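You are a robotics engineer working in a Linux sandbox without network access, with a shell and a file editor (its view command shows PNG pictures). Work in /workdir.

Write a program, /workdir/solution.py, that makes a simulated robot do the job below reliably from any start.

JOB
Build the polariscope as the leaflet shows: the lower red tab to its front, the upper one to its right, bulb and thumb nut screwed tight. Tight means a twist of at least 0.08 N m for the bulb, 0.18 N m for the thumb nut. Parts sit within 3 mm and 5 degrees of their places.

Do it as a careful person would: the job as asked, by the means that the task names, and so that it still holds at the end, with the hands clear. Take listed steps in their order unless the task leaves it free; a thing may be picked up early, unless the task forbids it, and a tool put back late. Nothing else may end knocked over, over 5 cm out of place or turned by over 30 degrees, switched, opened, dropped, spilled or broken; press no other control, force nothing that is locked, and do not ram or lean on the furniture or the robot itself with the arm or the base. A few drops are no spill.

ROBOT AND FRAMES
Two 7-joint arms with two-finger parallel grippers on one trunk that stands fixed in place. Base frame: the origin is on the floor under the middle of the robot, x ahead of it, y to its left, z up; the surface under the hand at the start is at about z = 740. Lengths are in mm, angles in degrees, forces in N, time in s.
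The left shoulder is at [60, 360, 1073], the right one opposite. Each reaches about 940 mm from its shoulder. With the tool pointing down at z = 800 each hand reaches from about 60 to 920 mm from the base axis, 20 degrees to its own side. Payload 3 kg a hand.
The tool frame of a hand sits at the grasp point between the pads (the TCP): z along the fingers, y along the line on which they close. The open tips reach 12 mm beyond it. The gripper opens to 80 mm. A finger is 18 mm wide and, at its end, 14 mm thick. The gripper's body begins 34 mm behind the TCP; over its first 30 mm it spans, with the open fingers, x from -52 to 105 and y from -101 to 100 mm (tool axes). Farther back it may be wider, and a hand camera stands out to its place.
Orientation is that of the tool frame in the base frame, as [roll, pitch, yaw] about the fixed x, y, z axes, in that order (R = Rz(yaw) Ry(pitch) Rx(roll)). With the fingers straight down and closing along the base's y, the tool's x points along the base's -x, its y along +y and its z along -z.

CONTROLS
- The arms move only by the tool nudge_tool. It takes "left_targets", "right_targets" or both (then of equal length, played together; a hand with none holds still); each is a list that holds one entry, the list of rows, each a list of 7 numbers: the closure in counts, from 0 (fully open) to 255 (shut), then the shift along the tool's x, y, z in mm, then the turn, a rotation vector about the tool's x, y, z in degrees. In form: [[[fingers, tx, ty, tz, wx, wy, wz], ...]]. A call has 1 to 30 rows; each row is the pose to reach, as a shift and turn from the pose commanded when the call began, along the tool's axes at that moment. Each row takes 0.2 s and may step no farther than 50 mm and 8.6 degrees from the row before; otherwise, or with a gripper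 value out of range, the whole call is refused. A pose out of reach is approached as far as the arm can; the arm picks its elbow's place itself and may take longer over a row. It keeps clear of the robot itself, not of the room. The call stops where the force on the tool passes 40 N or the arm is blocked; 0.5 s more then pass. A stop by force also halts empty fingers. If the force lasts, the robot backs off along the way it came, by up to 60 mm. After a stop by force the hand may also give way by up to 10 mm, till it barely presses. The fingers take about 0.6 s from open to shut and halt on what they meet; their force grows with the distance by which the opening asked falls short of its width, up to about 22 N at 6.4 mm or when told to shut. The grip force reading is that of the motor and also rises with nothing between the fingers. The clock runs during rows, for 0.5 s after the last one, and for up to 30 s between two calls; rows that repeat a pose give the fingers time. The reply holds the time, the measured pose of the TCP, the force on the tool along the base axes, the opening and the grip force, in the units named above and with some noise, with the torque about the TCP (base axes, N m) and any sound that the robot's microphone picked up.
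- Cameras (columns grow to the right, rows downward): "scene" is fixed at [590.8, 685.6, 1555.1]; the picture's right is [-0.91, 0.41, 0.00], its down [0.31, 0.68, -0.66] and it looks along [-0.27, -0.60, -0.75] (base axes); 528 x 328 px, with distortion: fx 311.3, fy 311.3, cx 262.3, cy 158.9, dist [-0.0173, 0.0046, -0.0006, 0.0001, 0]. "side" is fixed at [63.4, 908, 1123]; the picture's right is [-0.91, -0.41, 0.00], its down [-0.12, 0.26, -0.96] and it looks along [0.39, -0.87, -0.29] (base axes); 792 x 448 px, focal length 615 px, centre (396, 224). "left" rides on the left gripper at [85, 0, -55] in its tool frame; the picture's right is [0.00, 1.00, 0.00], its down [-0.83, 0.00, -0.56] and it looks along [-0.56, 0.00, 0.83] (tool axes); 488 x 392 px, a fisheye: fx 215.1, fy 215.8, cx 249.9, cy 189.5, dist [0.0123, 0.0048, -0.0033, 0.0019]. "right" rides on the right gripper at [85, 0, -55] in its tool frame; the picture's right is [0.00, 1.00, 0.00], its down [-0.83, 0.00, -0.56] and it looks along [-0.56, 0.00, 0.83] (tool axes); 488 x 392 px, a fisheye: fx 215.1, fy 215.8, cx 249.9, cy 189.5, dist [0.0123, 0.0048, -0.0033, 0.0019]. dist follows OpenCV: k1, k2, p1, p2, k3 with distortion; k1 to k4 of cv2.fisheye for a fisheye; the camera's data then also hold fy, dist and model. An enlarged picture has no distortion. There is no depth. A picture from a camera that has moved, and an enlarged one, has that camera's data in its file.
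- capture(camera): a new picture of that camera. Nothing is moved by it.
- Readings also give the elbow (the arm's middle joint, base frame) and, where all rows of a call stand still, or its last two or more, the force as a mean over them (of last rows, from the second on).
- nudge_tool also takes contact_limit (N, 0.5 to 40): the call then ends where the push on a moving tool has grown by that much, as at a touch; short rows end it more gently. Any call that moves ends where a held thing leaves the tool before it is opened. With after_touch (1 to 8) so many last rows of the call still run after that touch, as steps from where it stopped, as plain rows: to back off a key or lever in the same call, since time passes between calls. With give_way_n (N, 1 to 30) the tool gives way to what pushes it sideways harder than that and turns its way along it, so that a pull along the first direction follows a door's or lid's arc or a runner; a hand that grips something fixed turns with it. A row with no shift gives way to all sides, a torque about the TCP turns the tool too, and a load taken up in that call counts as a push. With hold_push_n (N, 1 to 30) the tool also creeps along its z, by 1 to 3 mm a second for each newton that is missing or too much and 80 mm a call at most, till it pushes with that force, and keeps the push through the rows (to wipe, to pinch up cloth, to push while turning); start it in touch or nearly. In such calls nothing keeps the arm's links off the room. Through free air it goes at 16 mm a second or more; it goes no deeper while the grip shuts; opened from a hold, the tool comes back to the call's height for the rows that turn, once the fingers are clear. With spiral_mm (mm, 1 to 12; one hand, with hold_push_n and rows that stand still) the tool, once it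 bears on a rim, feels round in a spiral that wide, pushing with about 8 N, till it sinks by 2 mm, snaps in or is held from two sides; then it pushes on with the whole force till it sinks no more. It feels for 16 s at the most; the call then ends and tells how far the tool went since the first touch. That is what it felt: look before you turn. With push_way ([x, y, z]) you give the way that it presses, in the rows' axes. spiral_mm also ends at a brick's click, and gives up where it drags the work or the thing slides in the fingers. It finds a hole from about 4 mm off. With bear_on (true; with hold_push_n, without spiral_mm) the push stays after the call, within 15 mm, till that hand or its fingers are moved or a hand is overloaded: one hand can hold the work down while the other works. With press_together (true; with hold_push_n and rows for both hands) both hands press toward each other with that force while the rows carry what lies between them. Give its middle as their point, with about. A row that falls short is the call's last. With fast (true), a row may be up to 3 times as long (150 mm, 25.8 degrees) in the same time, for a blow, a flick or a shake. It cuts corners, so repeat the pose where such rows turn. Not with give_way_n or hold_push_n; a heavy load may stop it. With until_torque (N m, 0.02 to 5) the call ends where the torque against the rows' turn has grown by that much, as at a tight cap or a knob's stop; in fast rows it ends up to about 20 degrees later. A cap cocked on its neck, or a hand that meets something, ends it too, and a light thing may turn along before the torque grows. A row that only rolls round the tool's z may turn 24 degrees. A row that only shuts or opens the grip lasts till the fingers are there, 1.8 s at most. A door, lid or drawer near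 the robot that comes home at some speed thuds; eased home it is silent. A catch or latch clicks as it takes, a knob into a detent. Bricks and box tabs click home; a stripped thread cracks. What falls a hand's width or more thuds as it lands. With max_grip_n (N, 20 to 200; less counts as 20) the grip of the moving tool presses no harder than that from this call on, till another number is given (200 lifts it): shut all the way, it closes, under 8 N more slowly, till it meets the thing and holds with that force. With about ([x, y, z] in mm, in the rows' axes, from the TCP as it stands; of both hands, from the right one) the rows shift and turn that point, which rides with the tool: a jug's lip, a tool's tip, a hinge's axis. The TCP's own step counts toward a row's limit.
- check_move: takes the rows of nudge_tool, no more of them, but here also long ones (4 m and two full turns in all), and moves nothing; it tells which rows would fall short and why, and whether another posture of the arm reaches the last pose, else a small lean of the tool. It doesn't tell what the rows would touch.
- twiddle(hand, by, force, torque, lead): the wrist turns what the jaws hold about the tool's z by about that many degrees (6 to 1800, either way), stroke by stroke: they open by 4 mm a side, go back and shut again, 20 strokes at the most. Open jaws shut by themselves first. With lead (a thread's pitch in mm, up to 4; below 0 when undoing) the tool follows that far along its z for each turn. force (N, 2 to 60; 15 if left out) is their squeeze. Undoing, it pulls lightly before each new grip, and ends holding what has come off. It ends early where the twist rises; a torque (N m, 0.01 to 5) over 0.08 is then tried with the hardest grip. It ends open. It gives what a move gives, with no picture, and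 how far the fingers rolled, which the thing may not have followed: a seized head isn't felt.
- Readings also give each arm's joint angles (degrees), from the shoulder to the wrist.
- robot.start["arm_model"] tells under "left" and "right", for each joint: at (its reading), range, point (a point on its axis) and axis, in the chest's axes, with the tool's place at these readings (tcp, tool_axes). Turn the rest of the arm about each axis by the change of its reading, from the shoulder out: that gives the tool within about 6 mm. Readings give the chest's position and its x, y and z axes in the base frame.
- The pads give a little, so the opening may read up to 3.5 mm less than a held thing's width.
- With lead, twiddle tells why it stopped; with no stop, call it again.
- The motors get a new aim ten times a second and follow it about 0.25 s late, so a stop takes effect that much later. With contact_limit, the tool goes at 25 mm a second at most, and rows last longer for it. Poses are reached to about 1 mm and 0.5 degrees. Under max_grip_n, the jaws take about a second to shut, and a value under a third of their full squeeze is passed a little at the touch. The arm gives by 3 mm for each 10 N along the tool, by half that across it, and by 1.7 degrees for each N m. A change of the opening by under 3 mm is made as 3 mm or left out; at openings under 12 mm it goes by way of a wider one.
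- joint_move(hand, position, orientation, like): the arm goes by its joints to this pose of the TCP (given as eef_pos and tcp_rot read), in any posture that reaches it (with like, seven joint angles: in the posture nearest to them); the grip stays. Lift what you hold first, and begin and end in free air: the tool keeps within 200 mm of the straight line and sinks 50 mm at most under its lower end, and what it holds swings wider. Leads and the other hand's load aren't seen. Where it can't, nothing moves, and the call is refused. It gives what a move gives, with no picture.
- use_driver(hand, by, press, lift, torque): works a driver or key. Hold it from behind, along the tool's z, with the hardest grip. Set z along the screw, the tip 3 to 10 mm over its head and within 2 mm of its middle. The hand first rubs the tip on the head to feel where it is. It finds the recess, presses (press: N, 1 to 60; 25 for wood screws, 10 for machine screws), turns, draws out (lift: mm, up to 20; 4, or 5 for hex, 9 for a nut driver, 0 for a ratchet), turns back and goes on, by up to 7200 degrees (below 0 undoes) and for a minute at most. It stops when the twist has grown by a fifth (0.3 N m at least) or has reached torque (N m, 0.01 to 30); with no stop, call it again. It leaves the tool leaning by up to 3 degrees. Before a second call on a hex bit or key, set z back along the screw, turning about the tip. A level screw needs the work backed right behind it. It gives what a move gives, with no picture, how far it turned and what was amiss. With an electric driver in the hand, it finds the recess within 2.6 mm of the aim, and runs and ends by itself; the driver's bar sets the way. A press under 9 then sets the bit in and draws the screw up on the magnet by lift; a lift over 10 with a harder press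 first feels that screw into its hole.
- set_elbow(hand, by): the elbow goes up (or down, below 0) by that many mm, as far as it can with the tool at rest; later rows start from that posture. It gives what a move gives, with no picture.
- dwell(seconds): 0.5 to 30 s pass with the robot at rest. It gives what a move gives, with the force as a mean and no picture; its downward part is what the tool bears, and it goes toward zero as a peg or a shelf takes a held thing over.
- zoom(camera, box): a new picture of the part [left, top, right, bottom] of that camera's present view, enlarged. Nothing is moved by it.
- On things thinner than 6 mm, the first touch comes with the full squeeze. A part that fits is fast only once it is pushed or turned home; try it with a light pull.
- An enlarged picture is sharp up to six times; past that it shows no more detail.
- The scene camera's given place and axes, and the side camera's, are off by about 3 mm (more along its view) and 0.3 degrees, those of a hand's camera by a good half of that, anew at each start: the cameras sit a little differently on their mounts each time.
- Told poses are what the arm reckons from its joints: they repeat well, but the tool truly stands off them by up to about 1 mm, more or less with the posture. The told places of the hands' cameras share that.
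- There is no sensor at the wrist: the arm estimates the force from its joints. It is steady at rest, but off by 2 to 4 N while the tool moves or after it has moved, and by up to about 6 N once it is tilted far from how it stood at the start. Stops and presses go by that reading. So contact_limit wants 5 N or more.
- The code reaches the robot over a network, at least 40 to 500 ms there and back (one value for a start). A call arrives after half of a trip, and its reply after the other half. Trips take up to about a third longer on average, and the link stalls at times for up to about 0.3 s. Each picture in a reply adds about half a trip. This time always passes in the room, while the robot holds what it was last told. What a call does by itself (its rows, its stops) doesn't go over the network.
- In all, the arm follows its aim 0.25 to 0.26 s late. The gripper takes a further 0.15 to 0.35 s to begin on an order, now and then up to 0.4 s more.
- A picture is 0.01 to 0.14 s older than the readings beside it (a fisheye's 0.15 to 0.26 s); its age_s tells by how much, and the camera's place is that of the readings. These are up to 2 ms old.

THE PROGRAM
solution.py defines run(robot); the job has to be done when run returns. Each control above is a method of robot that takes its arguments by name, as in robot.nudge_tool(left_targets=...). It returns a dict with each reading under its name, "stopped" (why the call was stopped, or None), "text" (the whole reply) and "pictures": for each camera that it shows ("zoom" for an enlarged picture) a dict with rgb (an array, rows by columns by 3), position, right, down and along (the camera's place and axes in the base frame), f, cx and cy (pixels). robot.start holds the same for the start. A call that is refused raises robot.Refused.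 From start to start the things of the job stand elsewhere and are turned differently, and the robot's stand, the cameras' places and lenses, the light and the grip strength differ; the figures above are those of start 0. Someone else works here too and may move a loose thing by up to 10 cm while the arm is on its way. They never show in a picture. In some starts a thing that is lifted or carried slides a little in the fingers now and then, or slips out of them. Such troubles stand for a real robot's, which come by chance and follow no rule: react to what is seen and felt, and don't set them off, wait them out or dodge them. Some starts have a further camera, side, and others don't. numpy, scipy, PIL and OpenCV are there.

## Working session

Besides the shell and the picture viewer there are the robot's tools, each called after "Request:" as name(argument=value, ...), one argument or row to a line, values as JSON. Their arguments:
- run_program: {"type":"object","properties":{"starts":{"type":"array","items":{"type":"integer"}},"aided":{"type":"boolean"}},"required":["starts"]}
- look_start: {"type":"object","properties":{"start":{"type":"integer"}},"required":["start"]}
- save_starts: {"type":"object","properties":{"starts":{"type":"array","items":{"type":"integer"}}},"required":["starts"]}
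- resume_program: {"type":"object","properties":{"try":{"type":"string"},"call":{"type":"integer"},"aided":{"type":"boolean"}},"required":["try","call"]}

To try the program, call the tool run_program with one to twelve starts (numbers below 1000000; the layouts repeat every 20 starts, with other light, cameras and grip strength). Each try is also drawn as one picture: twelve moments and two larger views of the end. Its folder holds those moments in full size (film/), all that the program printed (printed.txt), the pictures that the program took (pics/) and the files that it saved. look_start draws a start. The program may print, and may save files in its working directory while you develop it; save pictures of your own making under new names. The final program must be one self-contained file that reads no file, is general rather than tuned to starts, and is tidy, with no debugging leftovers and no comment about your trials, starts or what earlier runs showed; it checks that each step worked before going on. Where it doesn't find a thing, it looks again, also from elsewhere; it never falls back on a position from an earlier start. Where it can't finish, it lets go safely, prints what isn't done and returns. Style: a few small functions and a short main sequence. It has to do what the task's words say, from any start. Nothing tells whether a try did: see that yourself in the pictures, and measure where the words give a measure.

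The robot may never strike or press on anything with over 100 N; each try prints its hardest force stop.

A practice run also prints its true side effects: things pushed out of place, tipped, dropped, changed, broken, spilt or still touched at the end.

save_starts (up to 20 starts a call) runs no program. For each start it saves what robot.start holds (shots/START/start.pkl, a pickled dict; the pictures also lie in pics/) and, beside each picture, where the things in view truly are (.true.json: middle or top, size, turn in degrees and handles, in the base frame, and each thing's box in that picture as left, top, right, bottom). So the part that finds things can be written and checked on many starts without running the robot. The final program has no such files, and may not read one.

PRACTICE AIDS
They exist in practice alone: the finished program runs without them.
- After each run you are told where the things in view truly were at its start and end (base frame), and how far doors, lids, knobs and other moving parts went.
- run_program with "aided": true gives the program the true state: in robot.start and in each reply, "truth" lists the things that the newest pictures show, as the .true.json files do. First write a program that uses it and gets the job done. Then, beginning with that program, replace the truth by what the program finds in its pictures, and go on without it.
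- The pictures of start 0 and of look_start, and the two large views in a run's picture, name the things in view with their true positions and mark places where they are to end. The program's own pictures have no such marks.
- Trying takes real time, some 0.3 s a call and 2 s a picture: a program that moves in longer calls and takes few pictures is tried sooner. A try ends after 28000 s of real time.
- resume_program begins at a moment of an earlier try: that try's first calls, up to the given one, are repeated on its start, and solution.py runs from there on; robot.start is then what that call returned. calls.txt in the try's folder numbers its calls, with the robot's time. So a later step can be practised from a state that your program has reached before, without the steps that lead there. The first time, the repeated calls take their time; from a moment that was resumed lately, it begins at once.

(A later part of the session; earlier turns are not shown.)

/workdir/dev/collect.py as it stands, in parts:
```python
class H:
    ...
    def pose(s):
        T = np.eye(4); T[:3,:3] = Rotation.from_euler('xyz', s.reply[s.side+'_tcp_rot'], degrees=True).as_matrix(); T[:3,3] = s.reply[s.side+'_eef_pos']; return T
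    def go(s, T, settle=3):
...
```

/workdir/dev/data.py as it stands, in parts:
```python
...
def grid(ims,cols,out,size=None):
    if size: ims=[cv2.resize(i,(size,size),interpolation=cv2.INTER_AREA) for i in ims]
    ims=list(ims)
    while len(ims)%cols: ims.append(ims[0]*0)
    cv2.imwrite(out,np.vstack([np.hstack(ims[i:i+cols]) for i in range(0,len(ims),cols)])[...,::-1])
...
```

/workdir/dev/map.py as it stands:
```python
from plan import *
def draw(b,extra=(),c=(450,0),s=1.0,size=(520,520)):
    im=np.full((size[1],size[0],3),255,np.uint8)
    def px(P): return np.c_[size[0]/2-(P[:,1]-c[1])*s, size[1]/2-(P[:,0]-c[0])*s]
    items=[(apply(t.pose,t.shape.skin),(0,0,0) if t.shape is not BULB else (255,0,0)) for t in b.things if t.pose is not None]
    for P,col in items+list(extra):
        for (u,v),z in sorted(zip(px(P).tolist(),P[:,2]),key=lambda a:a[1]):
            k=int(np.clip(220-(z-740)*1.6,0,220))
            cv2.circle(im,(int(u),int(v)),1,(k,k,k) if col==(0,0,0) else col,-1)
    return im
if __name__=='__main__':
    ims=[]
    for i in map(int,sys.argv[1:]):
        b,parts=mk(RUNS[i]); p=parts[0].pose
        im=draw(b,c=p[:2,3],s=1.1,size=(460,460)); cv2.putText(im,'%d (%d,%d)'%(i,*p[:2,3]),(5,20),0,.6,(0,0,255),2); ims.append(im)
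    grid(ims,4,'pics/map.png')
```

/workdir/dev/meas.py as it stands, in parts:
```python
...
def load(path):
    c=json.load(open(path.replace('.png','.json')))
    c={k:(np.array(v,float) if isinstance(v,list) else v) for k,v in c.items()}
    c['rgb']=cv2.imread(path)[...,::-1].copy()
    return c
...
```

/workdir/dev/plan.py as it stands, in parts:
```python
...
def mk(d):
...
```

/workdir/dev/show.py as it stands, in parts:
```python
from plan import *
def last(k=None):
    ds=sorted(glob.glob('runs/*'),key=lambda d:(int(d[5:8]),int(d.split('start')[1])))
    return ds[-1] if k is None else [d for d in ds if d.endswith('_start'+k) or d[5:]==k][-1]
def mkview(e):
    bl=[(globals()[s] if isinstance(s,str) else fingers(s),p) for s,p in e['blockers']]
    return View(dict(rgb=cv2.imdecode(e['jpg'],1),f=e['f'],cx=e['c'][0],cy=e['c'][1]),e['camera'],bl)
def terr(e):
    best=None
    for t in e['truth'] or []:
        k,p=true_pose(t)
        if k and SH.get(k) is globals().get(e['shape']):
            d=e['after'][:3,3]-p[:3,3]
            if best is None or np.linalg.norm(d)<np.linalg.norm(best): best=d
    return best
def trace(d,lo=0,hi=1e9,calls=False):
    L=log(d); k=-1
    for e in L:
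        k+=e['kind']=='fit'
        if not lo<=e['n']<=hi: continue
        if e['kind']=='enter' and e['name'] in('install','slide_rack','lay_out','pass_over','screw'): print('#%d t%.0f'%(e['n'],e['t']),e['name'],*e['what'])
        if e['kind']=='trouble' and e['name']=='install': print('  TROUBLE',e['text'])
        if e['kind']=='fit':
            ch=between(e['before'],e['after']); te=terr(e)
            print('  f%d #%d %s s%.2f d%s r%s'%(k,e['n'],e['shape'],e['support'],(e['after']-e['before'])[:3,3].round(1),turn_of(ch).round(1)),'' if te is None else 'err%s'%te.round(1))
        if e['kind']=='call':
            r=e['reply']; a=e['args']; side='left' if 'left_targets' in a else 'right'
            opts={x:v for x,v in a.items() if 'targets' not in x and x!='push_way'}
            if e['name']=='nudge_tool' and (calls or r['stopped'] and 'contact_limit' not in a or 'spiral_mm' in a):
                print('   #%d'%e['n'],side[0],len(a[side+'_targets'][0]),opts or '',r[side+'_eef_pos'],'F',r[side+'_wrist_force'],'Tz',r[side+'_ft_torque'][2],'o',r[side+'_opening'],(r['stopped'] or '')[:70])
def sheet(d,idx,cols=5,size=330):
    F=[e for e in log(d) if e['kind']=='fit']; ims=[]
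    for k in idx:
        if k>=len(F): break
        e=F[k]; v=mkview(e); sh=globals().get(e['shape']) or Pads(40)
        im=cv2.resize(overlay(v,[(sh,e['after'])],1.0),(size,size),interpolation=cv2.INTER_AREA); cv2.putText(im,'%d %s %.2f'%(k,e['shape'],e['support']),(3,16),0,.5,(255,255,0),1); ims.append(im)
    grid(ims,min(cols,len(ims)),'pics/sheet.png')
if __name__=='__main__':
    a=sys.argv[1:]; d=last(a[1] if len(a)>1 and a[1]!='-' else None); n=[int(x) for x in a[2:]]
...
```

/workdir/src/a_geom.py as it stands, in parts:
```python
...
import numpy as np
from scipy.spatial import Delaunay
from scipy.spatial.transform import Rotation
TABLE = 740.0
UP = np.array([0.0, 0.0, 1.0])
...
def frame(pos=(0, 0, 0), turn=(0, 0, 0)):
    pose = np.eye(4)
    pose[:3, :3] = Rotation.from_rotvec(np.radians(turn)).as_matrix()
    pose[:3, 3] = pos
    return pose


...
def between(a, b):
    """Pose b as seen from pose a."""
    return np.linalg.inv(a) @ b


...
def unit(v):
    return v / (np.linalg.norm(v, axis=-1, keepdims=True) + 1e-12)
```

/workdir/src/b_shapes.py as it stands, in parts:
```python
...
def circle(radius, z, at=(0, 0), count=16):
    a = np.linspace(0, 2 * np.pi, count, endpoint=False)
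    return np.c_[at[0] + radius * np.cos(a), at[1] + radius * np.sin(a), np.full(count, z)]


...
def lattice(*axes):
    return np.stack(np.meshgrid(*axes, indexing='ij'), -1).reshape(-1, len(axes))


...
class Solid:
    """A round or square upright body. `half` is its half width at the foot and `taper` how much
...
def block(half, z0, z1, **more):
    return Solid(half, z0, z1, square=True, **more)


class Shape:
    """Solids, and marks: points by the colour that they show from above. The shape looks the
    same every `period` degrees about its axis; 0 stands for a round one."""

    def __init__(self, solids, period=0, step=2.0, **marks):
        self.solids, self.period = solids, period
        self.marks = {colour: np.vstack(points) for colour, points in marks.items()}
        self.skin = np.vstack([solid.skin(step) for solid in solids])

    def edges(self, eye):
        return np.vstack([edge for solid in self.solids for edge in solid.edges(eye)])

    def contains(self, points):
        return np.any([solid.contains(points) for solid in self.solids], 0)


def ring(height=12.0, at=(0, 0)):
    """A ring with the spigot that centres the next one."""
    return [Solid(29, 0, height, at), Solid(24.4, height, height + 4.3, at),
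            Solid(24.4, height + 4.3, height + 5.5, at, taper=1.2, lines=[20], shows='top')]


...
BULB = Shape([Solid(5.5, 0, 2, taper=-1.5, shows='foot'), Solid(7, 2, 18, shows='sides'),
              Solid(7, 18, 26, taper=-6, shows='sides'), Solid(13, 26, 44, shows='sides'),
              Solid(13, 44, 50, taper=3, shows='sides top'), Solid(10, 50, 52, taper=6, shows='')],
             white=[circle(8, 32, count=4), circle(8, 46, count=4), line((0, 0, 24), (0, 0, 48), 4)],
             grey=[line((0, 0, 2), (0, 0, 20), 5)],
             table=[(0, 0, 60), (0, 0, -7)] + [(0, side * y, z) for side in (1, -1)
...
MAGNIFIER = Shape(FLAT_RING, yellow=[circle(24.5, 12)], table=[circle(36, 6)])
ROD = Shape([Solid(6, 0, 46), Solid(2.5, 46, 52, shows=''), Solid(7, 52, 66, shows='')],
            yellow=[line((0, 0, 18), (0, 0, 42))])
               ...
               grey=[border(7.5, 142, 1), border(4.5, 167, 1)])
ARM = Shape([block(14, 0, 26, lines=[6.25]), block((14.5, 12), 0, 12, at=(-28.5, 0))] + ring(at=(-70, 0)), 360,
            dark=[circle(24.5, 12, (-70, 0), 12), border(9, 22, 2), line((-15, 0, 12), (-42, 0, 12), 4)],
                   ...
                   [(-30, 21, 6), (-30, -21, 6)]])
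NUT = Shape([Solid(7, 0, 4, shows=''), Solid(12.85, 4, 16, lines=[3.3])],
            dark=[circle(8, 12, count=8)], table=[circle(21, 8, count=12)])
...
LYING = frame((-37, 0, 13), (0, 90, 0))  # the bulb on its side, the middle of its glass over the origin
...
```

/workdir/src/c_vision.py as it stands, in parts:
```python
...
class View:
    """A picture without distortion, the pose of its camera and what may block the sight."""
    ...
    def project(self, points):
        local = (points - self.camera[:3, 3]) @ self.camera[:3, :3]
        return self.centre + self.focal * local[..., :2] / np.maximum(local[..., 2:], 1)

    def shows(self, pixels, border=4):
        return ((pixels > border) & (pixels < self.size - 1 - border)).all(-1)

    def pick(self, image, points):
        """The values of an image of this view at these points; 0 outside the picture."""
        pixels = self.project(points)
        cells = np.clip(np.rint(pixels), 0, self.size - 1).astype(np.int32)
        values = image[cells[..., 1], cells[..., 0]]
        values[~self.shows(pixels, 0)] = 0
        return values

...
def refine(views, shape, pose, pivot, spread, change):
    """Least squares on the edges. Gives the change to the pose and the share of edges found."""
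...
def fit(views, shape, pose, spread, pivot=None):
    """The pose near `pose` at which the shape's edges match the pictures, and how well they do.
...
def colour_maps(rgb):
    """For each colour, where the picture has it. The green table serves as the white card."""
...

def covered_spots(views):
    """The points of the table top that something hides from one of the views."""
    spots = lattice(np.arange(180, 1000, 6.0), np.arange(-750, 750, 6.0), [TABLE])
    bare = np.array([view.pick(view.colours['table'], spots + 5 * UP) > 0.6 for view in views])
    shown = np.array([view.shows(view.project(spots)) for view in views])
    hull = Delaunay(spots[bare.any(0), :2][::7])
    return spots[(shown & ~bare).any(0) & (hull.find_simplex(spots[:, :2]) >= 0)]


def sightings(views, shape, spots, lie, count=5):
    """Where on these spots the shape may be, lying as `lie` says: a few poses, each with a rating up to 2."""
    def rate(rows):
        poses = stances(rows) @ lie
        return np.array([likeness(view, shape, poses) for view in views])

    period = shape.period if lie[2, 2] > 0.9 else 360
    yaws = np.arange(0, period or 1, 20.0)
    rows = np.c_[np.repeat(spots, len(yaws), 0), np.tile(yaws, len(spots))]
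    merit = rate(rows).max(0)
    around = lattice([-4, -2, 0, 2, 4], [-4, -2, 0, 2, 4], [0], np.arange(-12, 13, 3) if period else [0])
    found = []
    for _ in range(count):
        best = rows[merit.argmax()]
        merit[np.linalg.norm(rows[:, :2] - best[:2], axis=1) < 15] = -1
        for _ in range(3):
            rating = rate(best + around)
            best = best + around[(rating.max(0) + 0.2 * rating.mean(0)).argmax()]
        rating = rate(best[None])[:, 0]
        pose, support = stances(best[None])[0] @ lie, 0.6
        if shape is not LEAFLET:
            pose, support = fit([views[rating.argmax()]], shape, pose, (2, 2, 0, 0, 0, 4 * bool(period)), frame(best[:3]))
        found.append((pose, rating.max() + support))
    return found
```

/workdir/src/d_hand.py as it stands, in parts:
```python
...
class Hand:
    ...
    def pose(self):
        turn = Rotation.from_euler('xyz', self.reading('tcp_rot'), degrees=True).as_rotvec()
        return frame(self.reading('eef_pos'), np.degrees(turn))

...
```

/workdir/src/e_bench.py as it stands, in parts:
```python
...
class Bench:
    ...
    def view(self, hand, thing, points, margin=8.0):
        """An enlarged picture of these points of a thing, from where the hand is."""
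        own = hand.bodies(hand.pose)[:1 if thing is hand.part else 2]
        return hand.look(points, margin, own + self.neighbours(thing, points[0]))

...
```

View /workdir/pics/sheet.png

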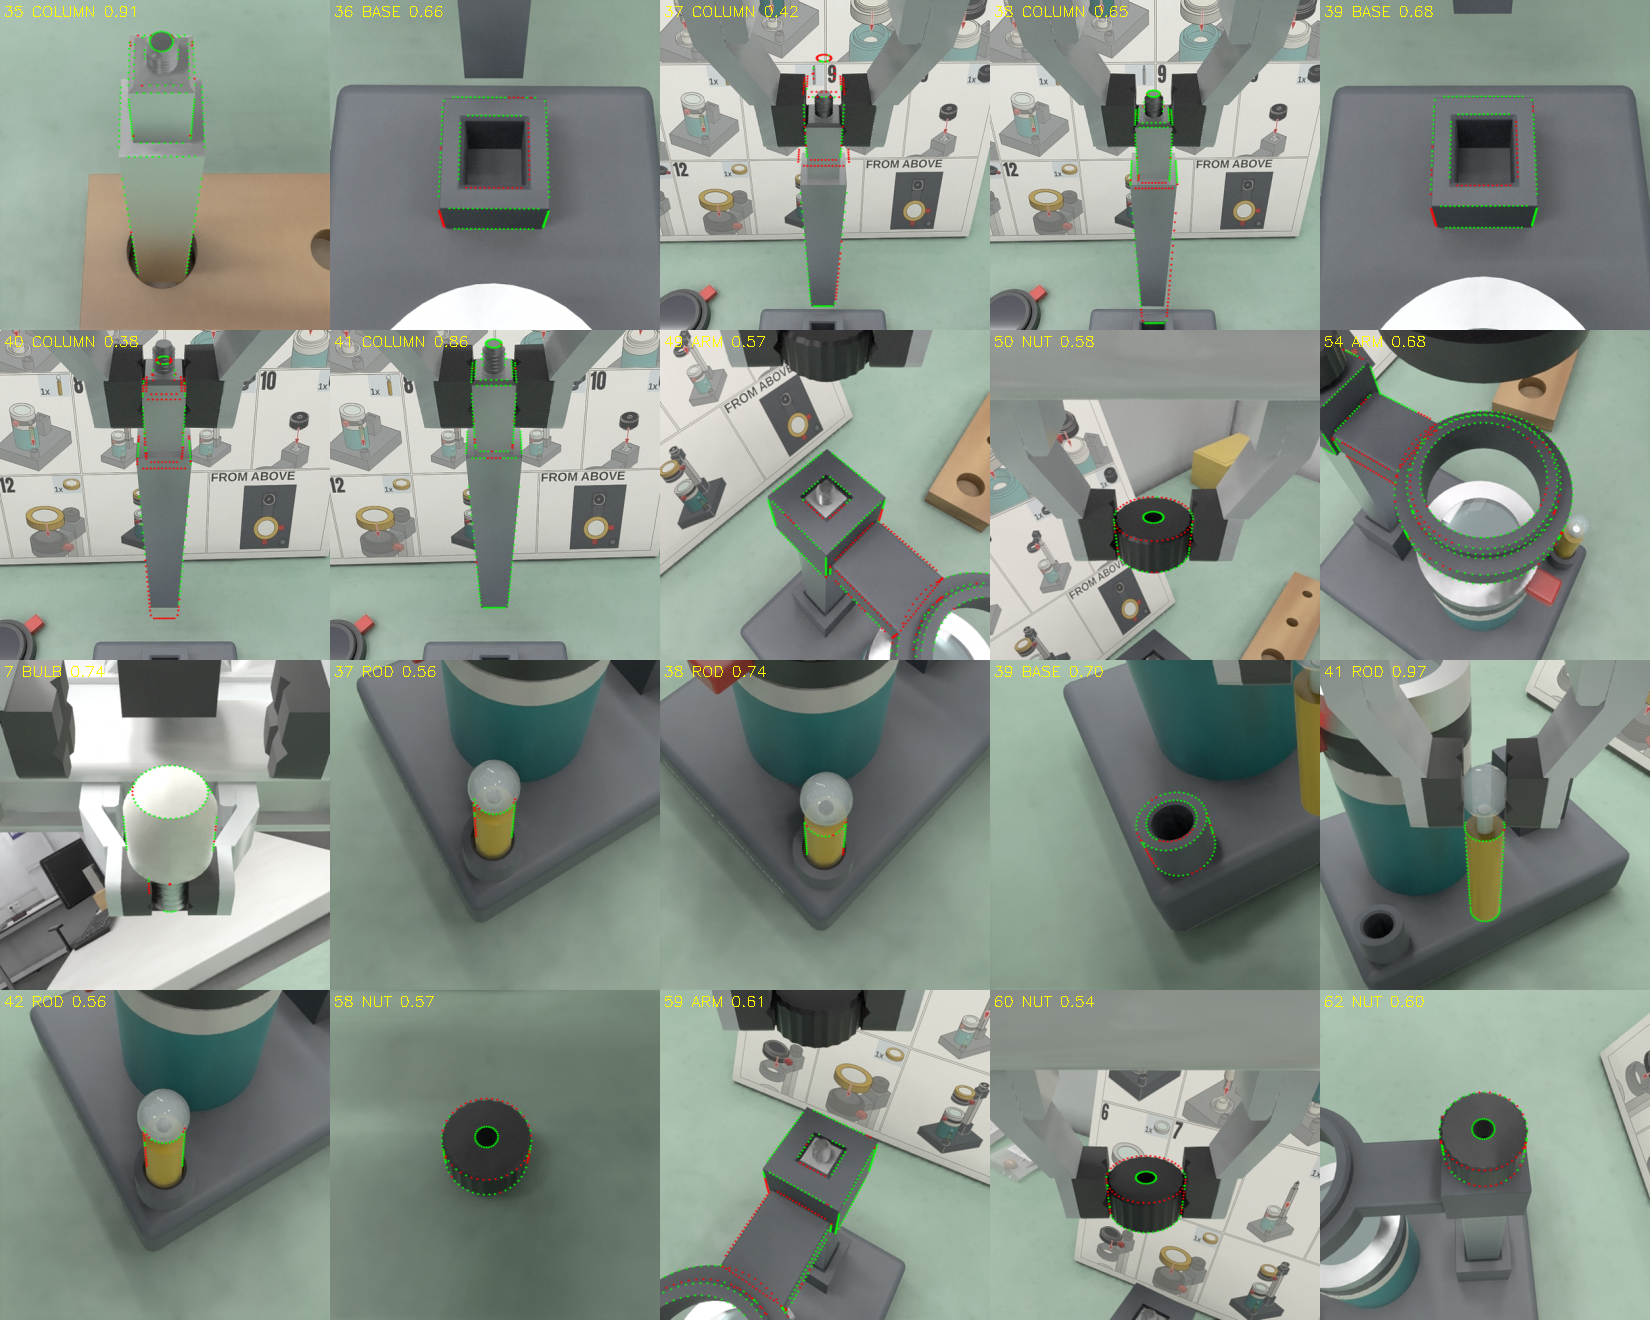

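```bash
cd /workdir; cat > dev/sv.py <<'EOF'
from show import *
import json
def survey_views(d,k=0):
    L=log(d); n=[e['n'] for e in L if e['kind']=='survey'][k]
    Z=[e for e in L if e['kind']=='call' and e['name']=='zoom' and e['n']<=n][-4:]
    cal=[e for e in L if e['kind']=='fit' and e['shape']=='pads']; views=[]
    for e in Z:
        side=e['args']['camera']; c=cal[side=='right']; mount=between(c['after'],c['camera'])
        r=e['reply']; pose=frame(r[side+'_eef_pos'],np.degrees(Rotation.from_euler('xyz',r[side+'_tcp_rot'],degrees=True).as_rotvec()))
        f=sorted(glob.glob(d+'/pics/*_zoom.json'))[[x['n'] for x in L if x['kind']=='call' and x['name']=='zoom'].index(e['n'])]
        j=json.load(open(f)); j['rgb']=cv2.imread(f[:-4]+'png')[...,::-1].copy(); v=View(j,pose@mount); v.colours=colour_maps(v.rgb); views.append(v)
    return views
if __name__=='__main__':
    d=last(sys.argv[1]); V=survey_views(d,int(sys.argv[2])); spots=covered_spots(V)
    for name in sys.argv[3:]:
        sh=globals()[name]; print(name,[(p[:2,3].round().tolist(),round(float(r),2)) for p,r in sightings(V,sh,spots,LYING if sh is BULB else np.eye(4))])
    print({k:None if p is None else p[:2,3].round().tolist() for k,p in [e for e in log(d) if e['kind']=='survey'][int(sys.argv[2])]['poses'].items()})
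    grid([v.rgb[::-1,::-1] for v in V],4,'pics/sheet.png')
EOF
python3 dev/sv.py 0 0 MAGNIFIER
cat > dev/dim2.py <<'EOF'
from show import *
def tune(name,mk,p,runs,sp,steps=(.8,.4,.2,.1)):
    F=[e for k in runs for e in log(last(k)) if e['kind']=='fit' and e['shape']==name and e['spread'][0]<3.1]
    V=[mkview(e) for e in F]; P=[e['after'] for e in F]; p=np.array(p,float); sp=np.array(sp,float)
    def score(p):
        sh=mk(p); tot=[]
        for v,q in zip(V,P):
            ch,s=refine([v],sh,q,frame(q[:3,3]),sp,np.zeros(6)); tot.append(s)
        return np.mean(tot)
    best=score(p); print(name,len(F),round(best,3))
    for st in steps:
        for k in range(len(p)):
            for sg in (1,-1):
                for rep in range(3):
                    q=p.copy(); q[k]+=sg*st; s=score(q)
                    if s<=best: break
                    best,p=s,q
    print(round(best,3),p)
R=['021_start17','022_start0','022_start10']
tune('ARM',lambda p:Shape([block(p[0],0,26,lines=[p[1]]),block((14.5,p[2]),p[4],p[3],at=(-28.5,0))]+ring(at=(-70,0)),step=8),[14,6.25,12,12,0],R,(.5,.5,.5,.3,.3,.3),(.8,.3))
tune('NUT',lambda p:Shape([Solid(p[0],p[1],p[2],shows='foot sides'),Solid(p[0],p[2],16,taper=p[3],lines=[p[4]],shows='top')],step=8),[12.85,4,15.2,.6,3.3],R,(.5,.5,.2,.3,.3,.3),(.4,.2,.1))
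EOF
python3 dev/dim2.py
```

```text
Traceback (most recent call last):
  File "/workdir/dev/sv.py", line 14, in <module>
    d=last(sys.argv[1]); V=survey_views(d,int(sys.argv[2])); spots=covered_spots(V)
                           ~~~~~~~~~~~~^^^^^^^^^^^^^^^^^^^^
  File "/workdir/dev/sv.py", line 9, in survey_views
    r=e['reply']; pose=frame(r[side+'_eef_pos'],np.degrees(Rotation.from_euler('xyz',r[side+'_tcp_rot'],degrees=True).as_rotvec()))
                             ~^^^^^^^^^^^^^^^^^
KeyError: 'left_eef_pos'
Traceback (most recent call last):
  File "/workdir/dev/dim2.py", line 20, in <module>
    tune('ARM',lambda p:Shape([block(p[0],0,26,lines=[p[1]]),block((14.5,p[2]),p[4],p[3],at=(-28.5,0))]+ring(at=(-70,0)),step=8),[14,6.25,12,12,0],R,(.5,.5,.5,.3,.3,.3),(.8,.3))
    ~~~~^^^^^^^^^^^^^^^^^^^^^^^^^^^^^^^^^^^^^^^^^^^^^^^^^^^^^^^^^^^^^^^^^^^^^^^^^^^^^^^^^^^^^^^^^^^^^^^^^^^^^^^^^^^^^^^^^^^^^^^^^^^^^^^^^^^^^^^^^^^^^^^^^^^^^^^^^^^^^^^^^^^^^^^^^
  File "/workdir/dev/dim2.py", line 4, in tune
    V=[mkview(e) for e in F]; P=[e['after'] for e in F]; p=np.array(p,float); sp=np.array(sp,float)
       ~~~~~~^^^
  File "/workdir/dev/show.py", line 6, in mkview
    bl=[(globals()[s] if isinstance(s,str) else fingers(s),p) for s,p in e['blockers']]
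         ~~~~~~~~~^^^
KeyError: 'FLAT_RING_SHAPE'
```

View /workdir/pics/sheet.png

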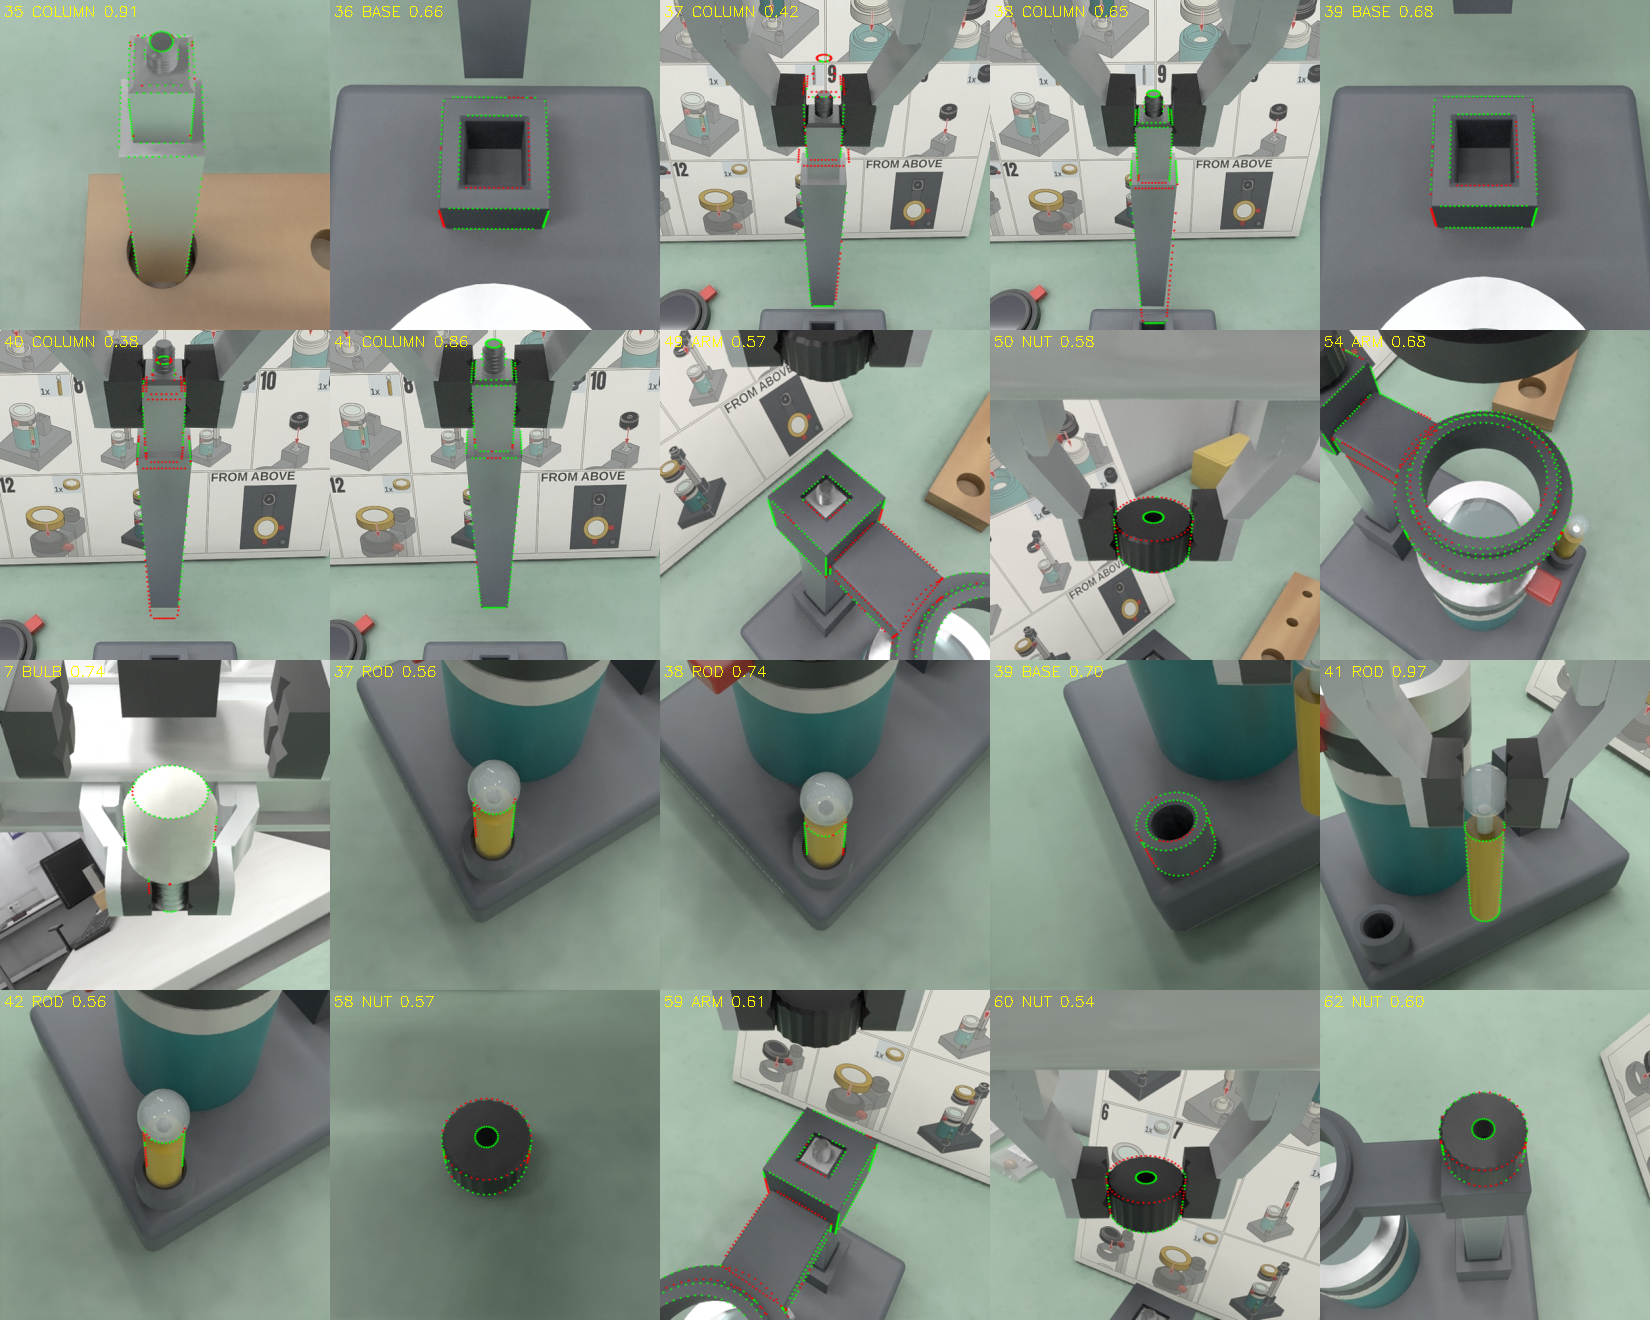

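```bash
cd /workdir; sed -i "s/r=e\['reply'\]; pose/r=[x for x in L if x['kind']=='call' and x['n']<e['n'] and side+'_eef_pos' in x['reply']][-1]['reply']; pose/" dev/sv.py; sed -i 's/^def last(k=None):/FLAT_RING_SHAPE=STAGE\ndef last(k=None):/' dev/show.py; python3 dev/sv.py 0 0 MAGNIFIER 2>&1 | tail -3; python3 dev/dim2.py 2>&1 | tail -4
```

```text
MAGNIFIER [([496.0, -198.0], 0.96), ([788.0, -495.0], 1.01), ([792.0, -486.0], 0.93), ([490.0, -172.0], 0.78), ([788.0, -495.0], 1.0)]
{'base': [469.0, -30.0], 'leaflet': [734.0, 16.0], 'rack': [504.0, -271.0], 'bulb': [424.0, -130.0], 'lamp housing': [310.0, 74.0], 'diffuser': [470.0, 256.0], 'lower filter': [282.0, -43.0], 'stage': [358.0, 214.0], 'rod': [515.0, -330.0], 'column': [494.0, -208.0], 'filter arm': [461.0, 447.0], 'thumb nut': [271.0, -220.0], 'upper filter': [543.0, 113.0], 'magnifier': None}
ARM 17 0.751
0.781 [14.    6.25 12.   11.    0.8 ]
NUT 12 0.656
0.685 [12.95  3.9  15.6   0.8   3.3 ]
```

View /workdir/pics/sheet.png

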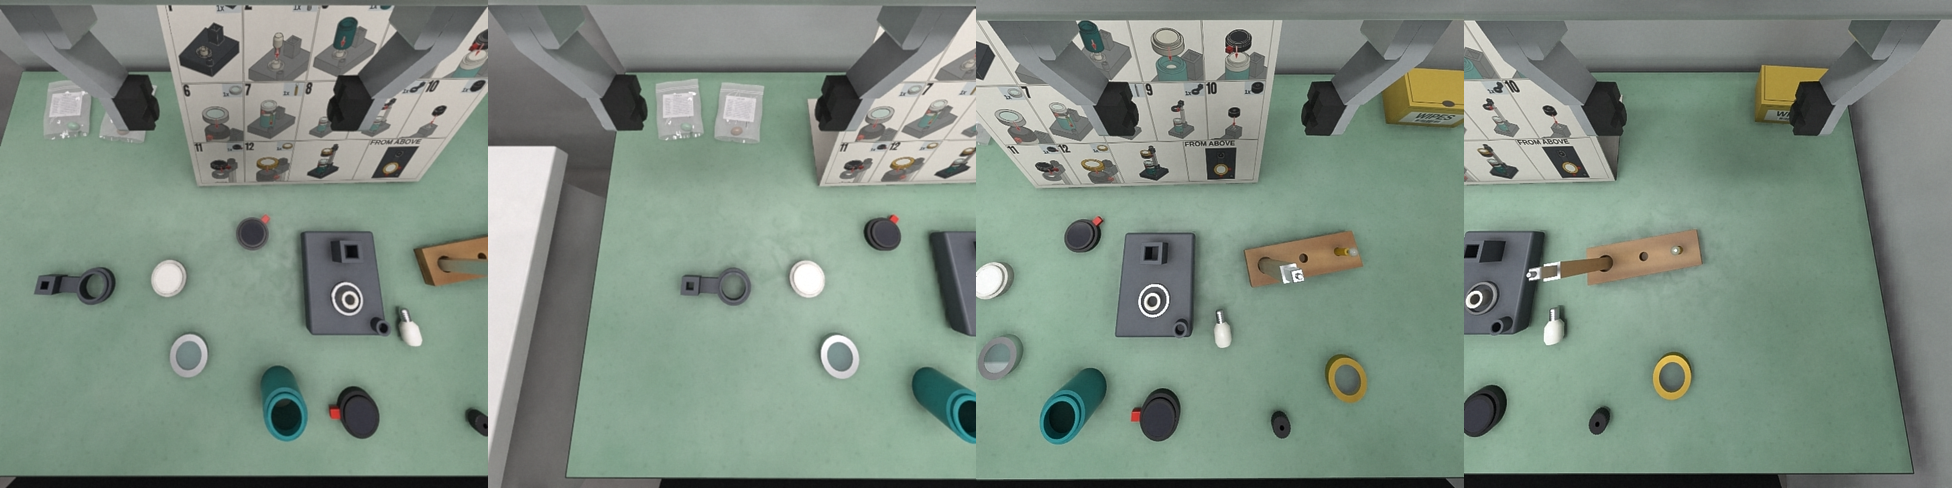

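```bash
cd /workdir; python3 - <<'EOF'
p='src/b_shapes.py'; s=open(p).read()
s=s.replace('''class Shape:
''','''class Ball(Solid):
    def __init__(self, radius, z):
        super().__init__(radius, z - radius, z + radius)
        self.centre = z * UP

    def contains(self, points, margin=-0.25):
        return np.linalg.norm(points - self.centre, axis=-1) < self.half[0] + margin

    def edges(self, eye):
        towards = unit(eye - self.centre)
        across = unit(np.cross(towards, UP))
        spokes = circle(1, 0, count=40)[:, :2] @ [across, np.cross(towards, across)]
        return [np.c_[self.centre + self.half[0] * spokes, np.cross(towards, spokes)]]


class Shape:
''')
s=s.replace("Solid(2.5, 46, 52, shows=''), Solid(7, 52, 66, shows='')]","Solid(2.5, 46, 52, shows=''), Ball(7, 59)]")
s=s.replace("block((14.5, 12), 0, 12, at=(-28.5, 0))","block((14.5, 12), 1, 11, at=(-28.5, 0))")
s=s.replace("Solid(12.85, 4, 16, lines=[3.3])],","Solid(12.95, 4, 15.5, shows='foot sides'),\n             Solid(12.95, 15.5, 16, taper=0.8, lines=[3.3], shows='top')],")
open(p,'w').write(s)

p='src/c_vision.py'; s=open(p).read()
a=s.index("def covered_spots"); b=s.index("def sightings")
s=s[:a]+'''def covered_spots(views):
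    """The points of the table top that something hides from one of the views, or rings round."""
    xs, ys = np.arange(180, 1000, 6.0), np.arange(-750, 750, 6.0)
    spots = lattice(xs, ys, [TABLE])
    bare = np.array([view.pick(view.colours['table'], spots + 5 * UP) > 0.6 for view in views])
    shown = np.array([view.shows(view.project(spots)) for view in views])
    covered = binary_closing((shown & ~bare).any(0).reshape(len(xs), len(ys)), iterations=4).ravel()
    return spots[covered & (Delaunay(spots[bare.any(0), :2][::7]).find_simplex(spots[:, :2]) >= 0)]


'''+s[b:]
open(p,'w').write(s)
p='src/a_geom.py'; s=open(p).read()
s=s.replace("from scipy.spatial import Delaunay","from scipy.ndimage import binary_closing\nfrom scipy.spatial import Delaunay")
open(p,'w').write(s)
EOF
cat > dev/t1.py <<'EOF'
from show import *
from map import draw
F=[e for e in log(last('10')) if e['kind']=='fit']
for k in (33,35,37,38,42):
    e=F[k]; v=mkview(e); out=[]
    for r,z in ((7,59),(7,58),(6.8,59),(7.2,59),(7,60)):
        sh=Shape([Solid(6,0,46),Solid(2.5,46,52,shows=''),Ball(r,z)])
        p,s=fit([v],sh,e['before'],e['spread'],e['pivot']); e['after']=p; out.append('%.2f %s'%(s,terr(e).round(1)))
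    print(k,out)
ims=[]
for i in (14,15):
    b,parts=mk(RUNS[i]); ims.append(draw(b,c=(530,-50),s=.75,size=(800,480)))
    print([(t.name,t.pose[:2,3].round().tolist()) for t in b.things])
grid(ims,2,'pics/map.png')
EOF
python3 dev/t1.py; python3 dev/sv.py 0 0 MAGNIFIER 2>&1 | head -1
```

```text
33 ['0.86 [ 0.6 -0.  -0.6]', '0.82 [ 0.7  0.1 -0.1]', '0.76 [ 0.4 -0.2  0.2]', '0.56 [ 0.6 -0.  -0.4]', '0.68 [ 0.4 -0.2 -0.8]']
35 ['0.88 [ 0.4  0.5 -0.1]', '0.74 [0.4 0.4 0.1]', '0.81 [0.3 0.3 0.3]', '0.76 [ 0.5  0.5 -0.2]', '0.75 [ 0.4  0.5 -0.1]']
37 ['0.90 [ 0.1 -0.7  0.2]', '0.88 [-0.  -1.   0.9]', '0.90 [ 0.3 -0.5  2.5]', '0.68 [ 0.1 -0.8 -0.7]', '0.82 [ 0.1 -0.8 -0.6]']
38 ['0.55 [-1.4 -2.7  1.6]', '0.74 [-1.2 -2.3  1.7]', '0.69 [-1.7 -3.   2.5]', '0.54 [-1.3 -2.4  1.9]', '0.48 [-1.7 -3.1  1.6]']
42 ['0.88 [ 0.9 -0.6  0.2]', '0.88 [ 0.7 -0.9  0.9]', '0.87 [ 1.  -0.3  2.5]', '0.67 [ 0.8 -0.6 -0.8]', '0.81 [ 0.8 -0.7 -0.6]']
[('base', [570.0, -80.0]), ('leaflet', [810.0, -41.0]), ('rack', [634.0, -292.0]), ('bulb', [618.0, -178.0]), ('lamp housing', [590.0, 262.0]), ('diffuser', [492.0, 271.0]), ('lower filter', [391.0, -24.0]), ('stage', [619.0, 162.0]), ('rod', [632.0, -352.0]), ('column', [637.0, -227.0]), ('filter arm', [643.0, 41.0]), ('thumb nut', [557.0, -423.0]), ('upper filter', [674.0, -456.0]), ('magnifier', [486.0, -226.0])]
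[('base', [470.0, 20.0]), ('leaflet', [721.0, 68.0]), ('rack', [520.0, -211.0]), ('bulb', [422.0, -86.0]), ('lamp housing', [516.0, 166.0]), ('diffuser', [525.0, 273.0]), ('lower filter', [325.0, 81.0]), ('stage', [326.0, 234.0]), ('rod', [514.0, -271.0]), ('column', [525.0, -147.0]), ('filter arm', [405.0, 353.0]), ('thumb nut', [295.0, -93.0]), ('upper filter', [300.0, -325.0]), ('magnifier', [546.0, -409.0])]
MAGNIFIER [([327.0, -325.0], 1.94), ([496.0, -198.0], 0.96), ([788.0, -495.0], 1.01), ([792.0, -486.0], 0.93), ([490.0, -172.0], 0.78)]
```

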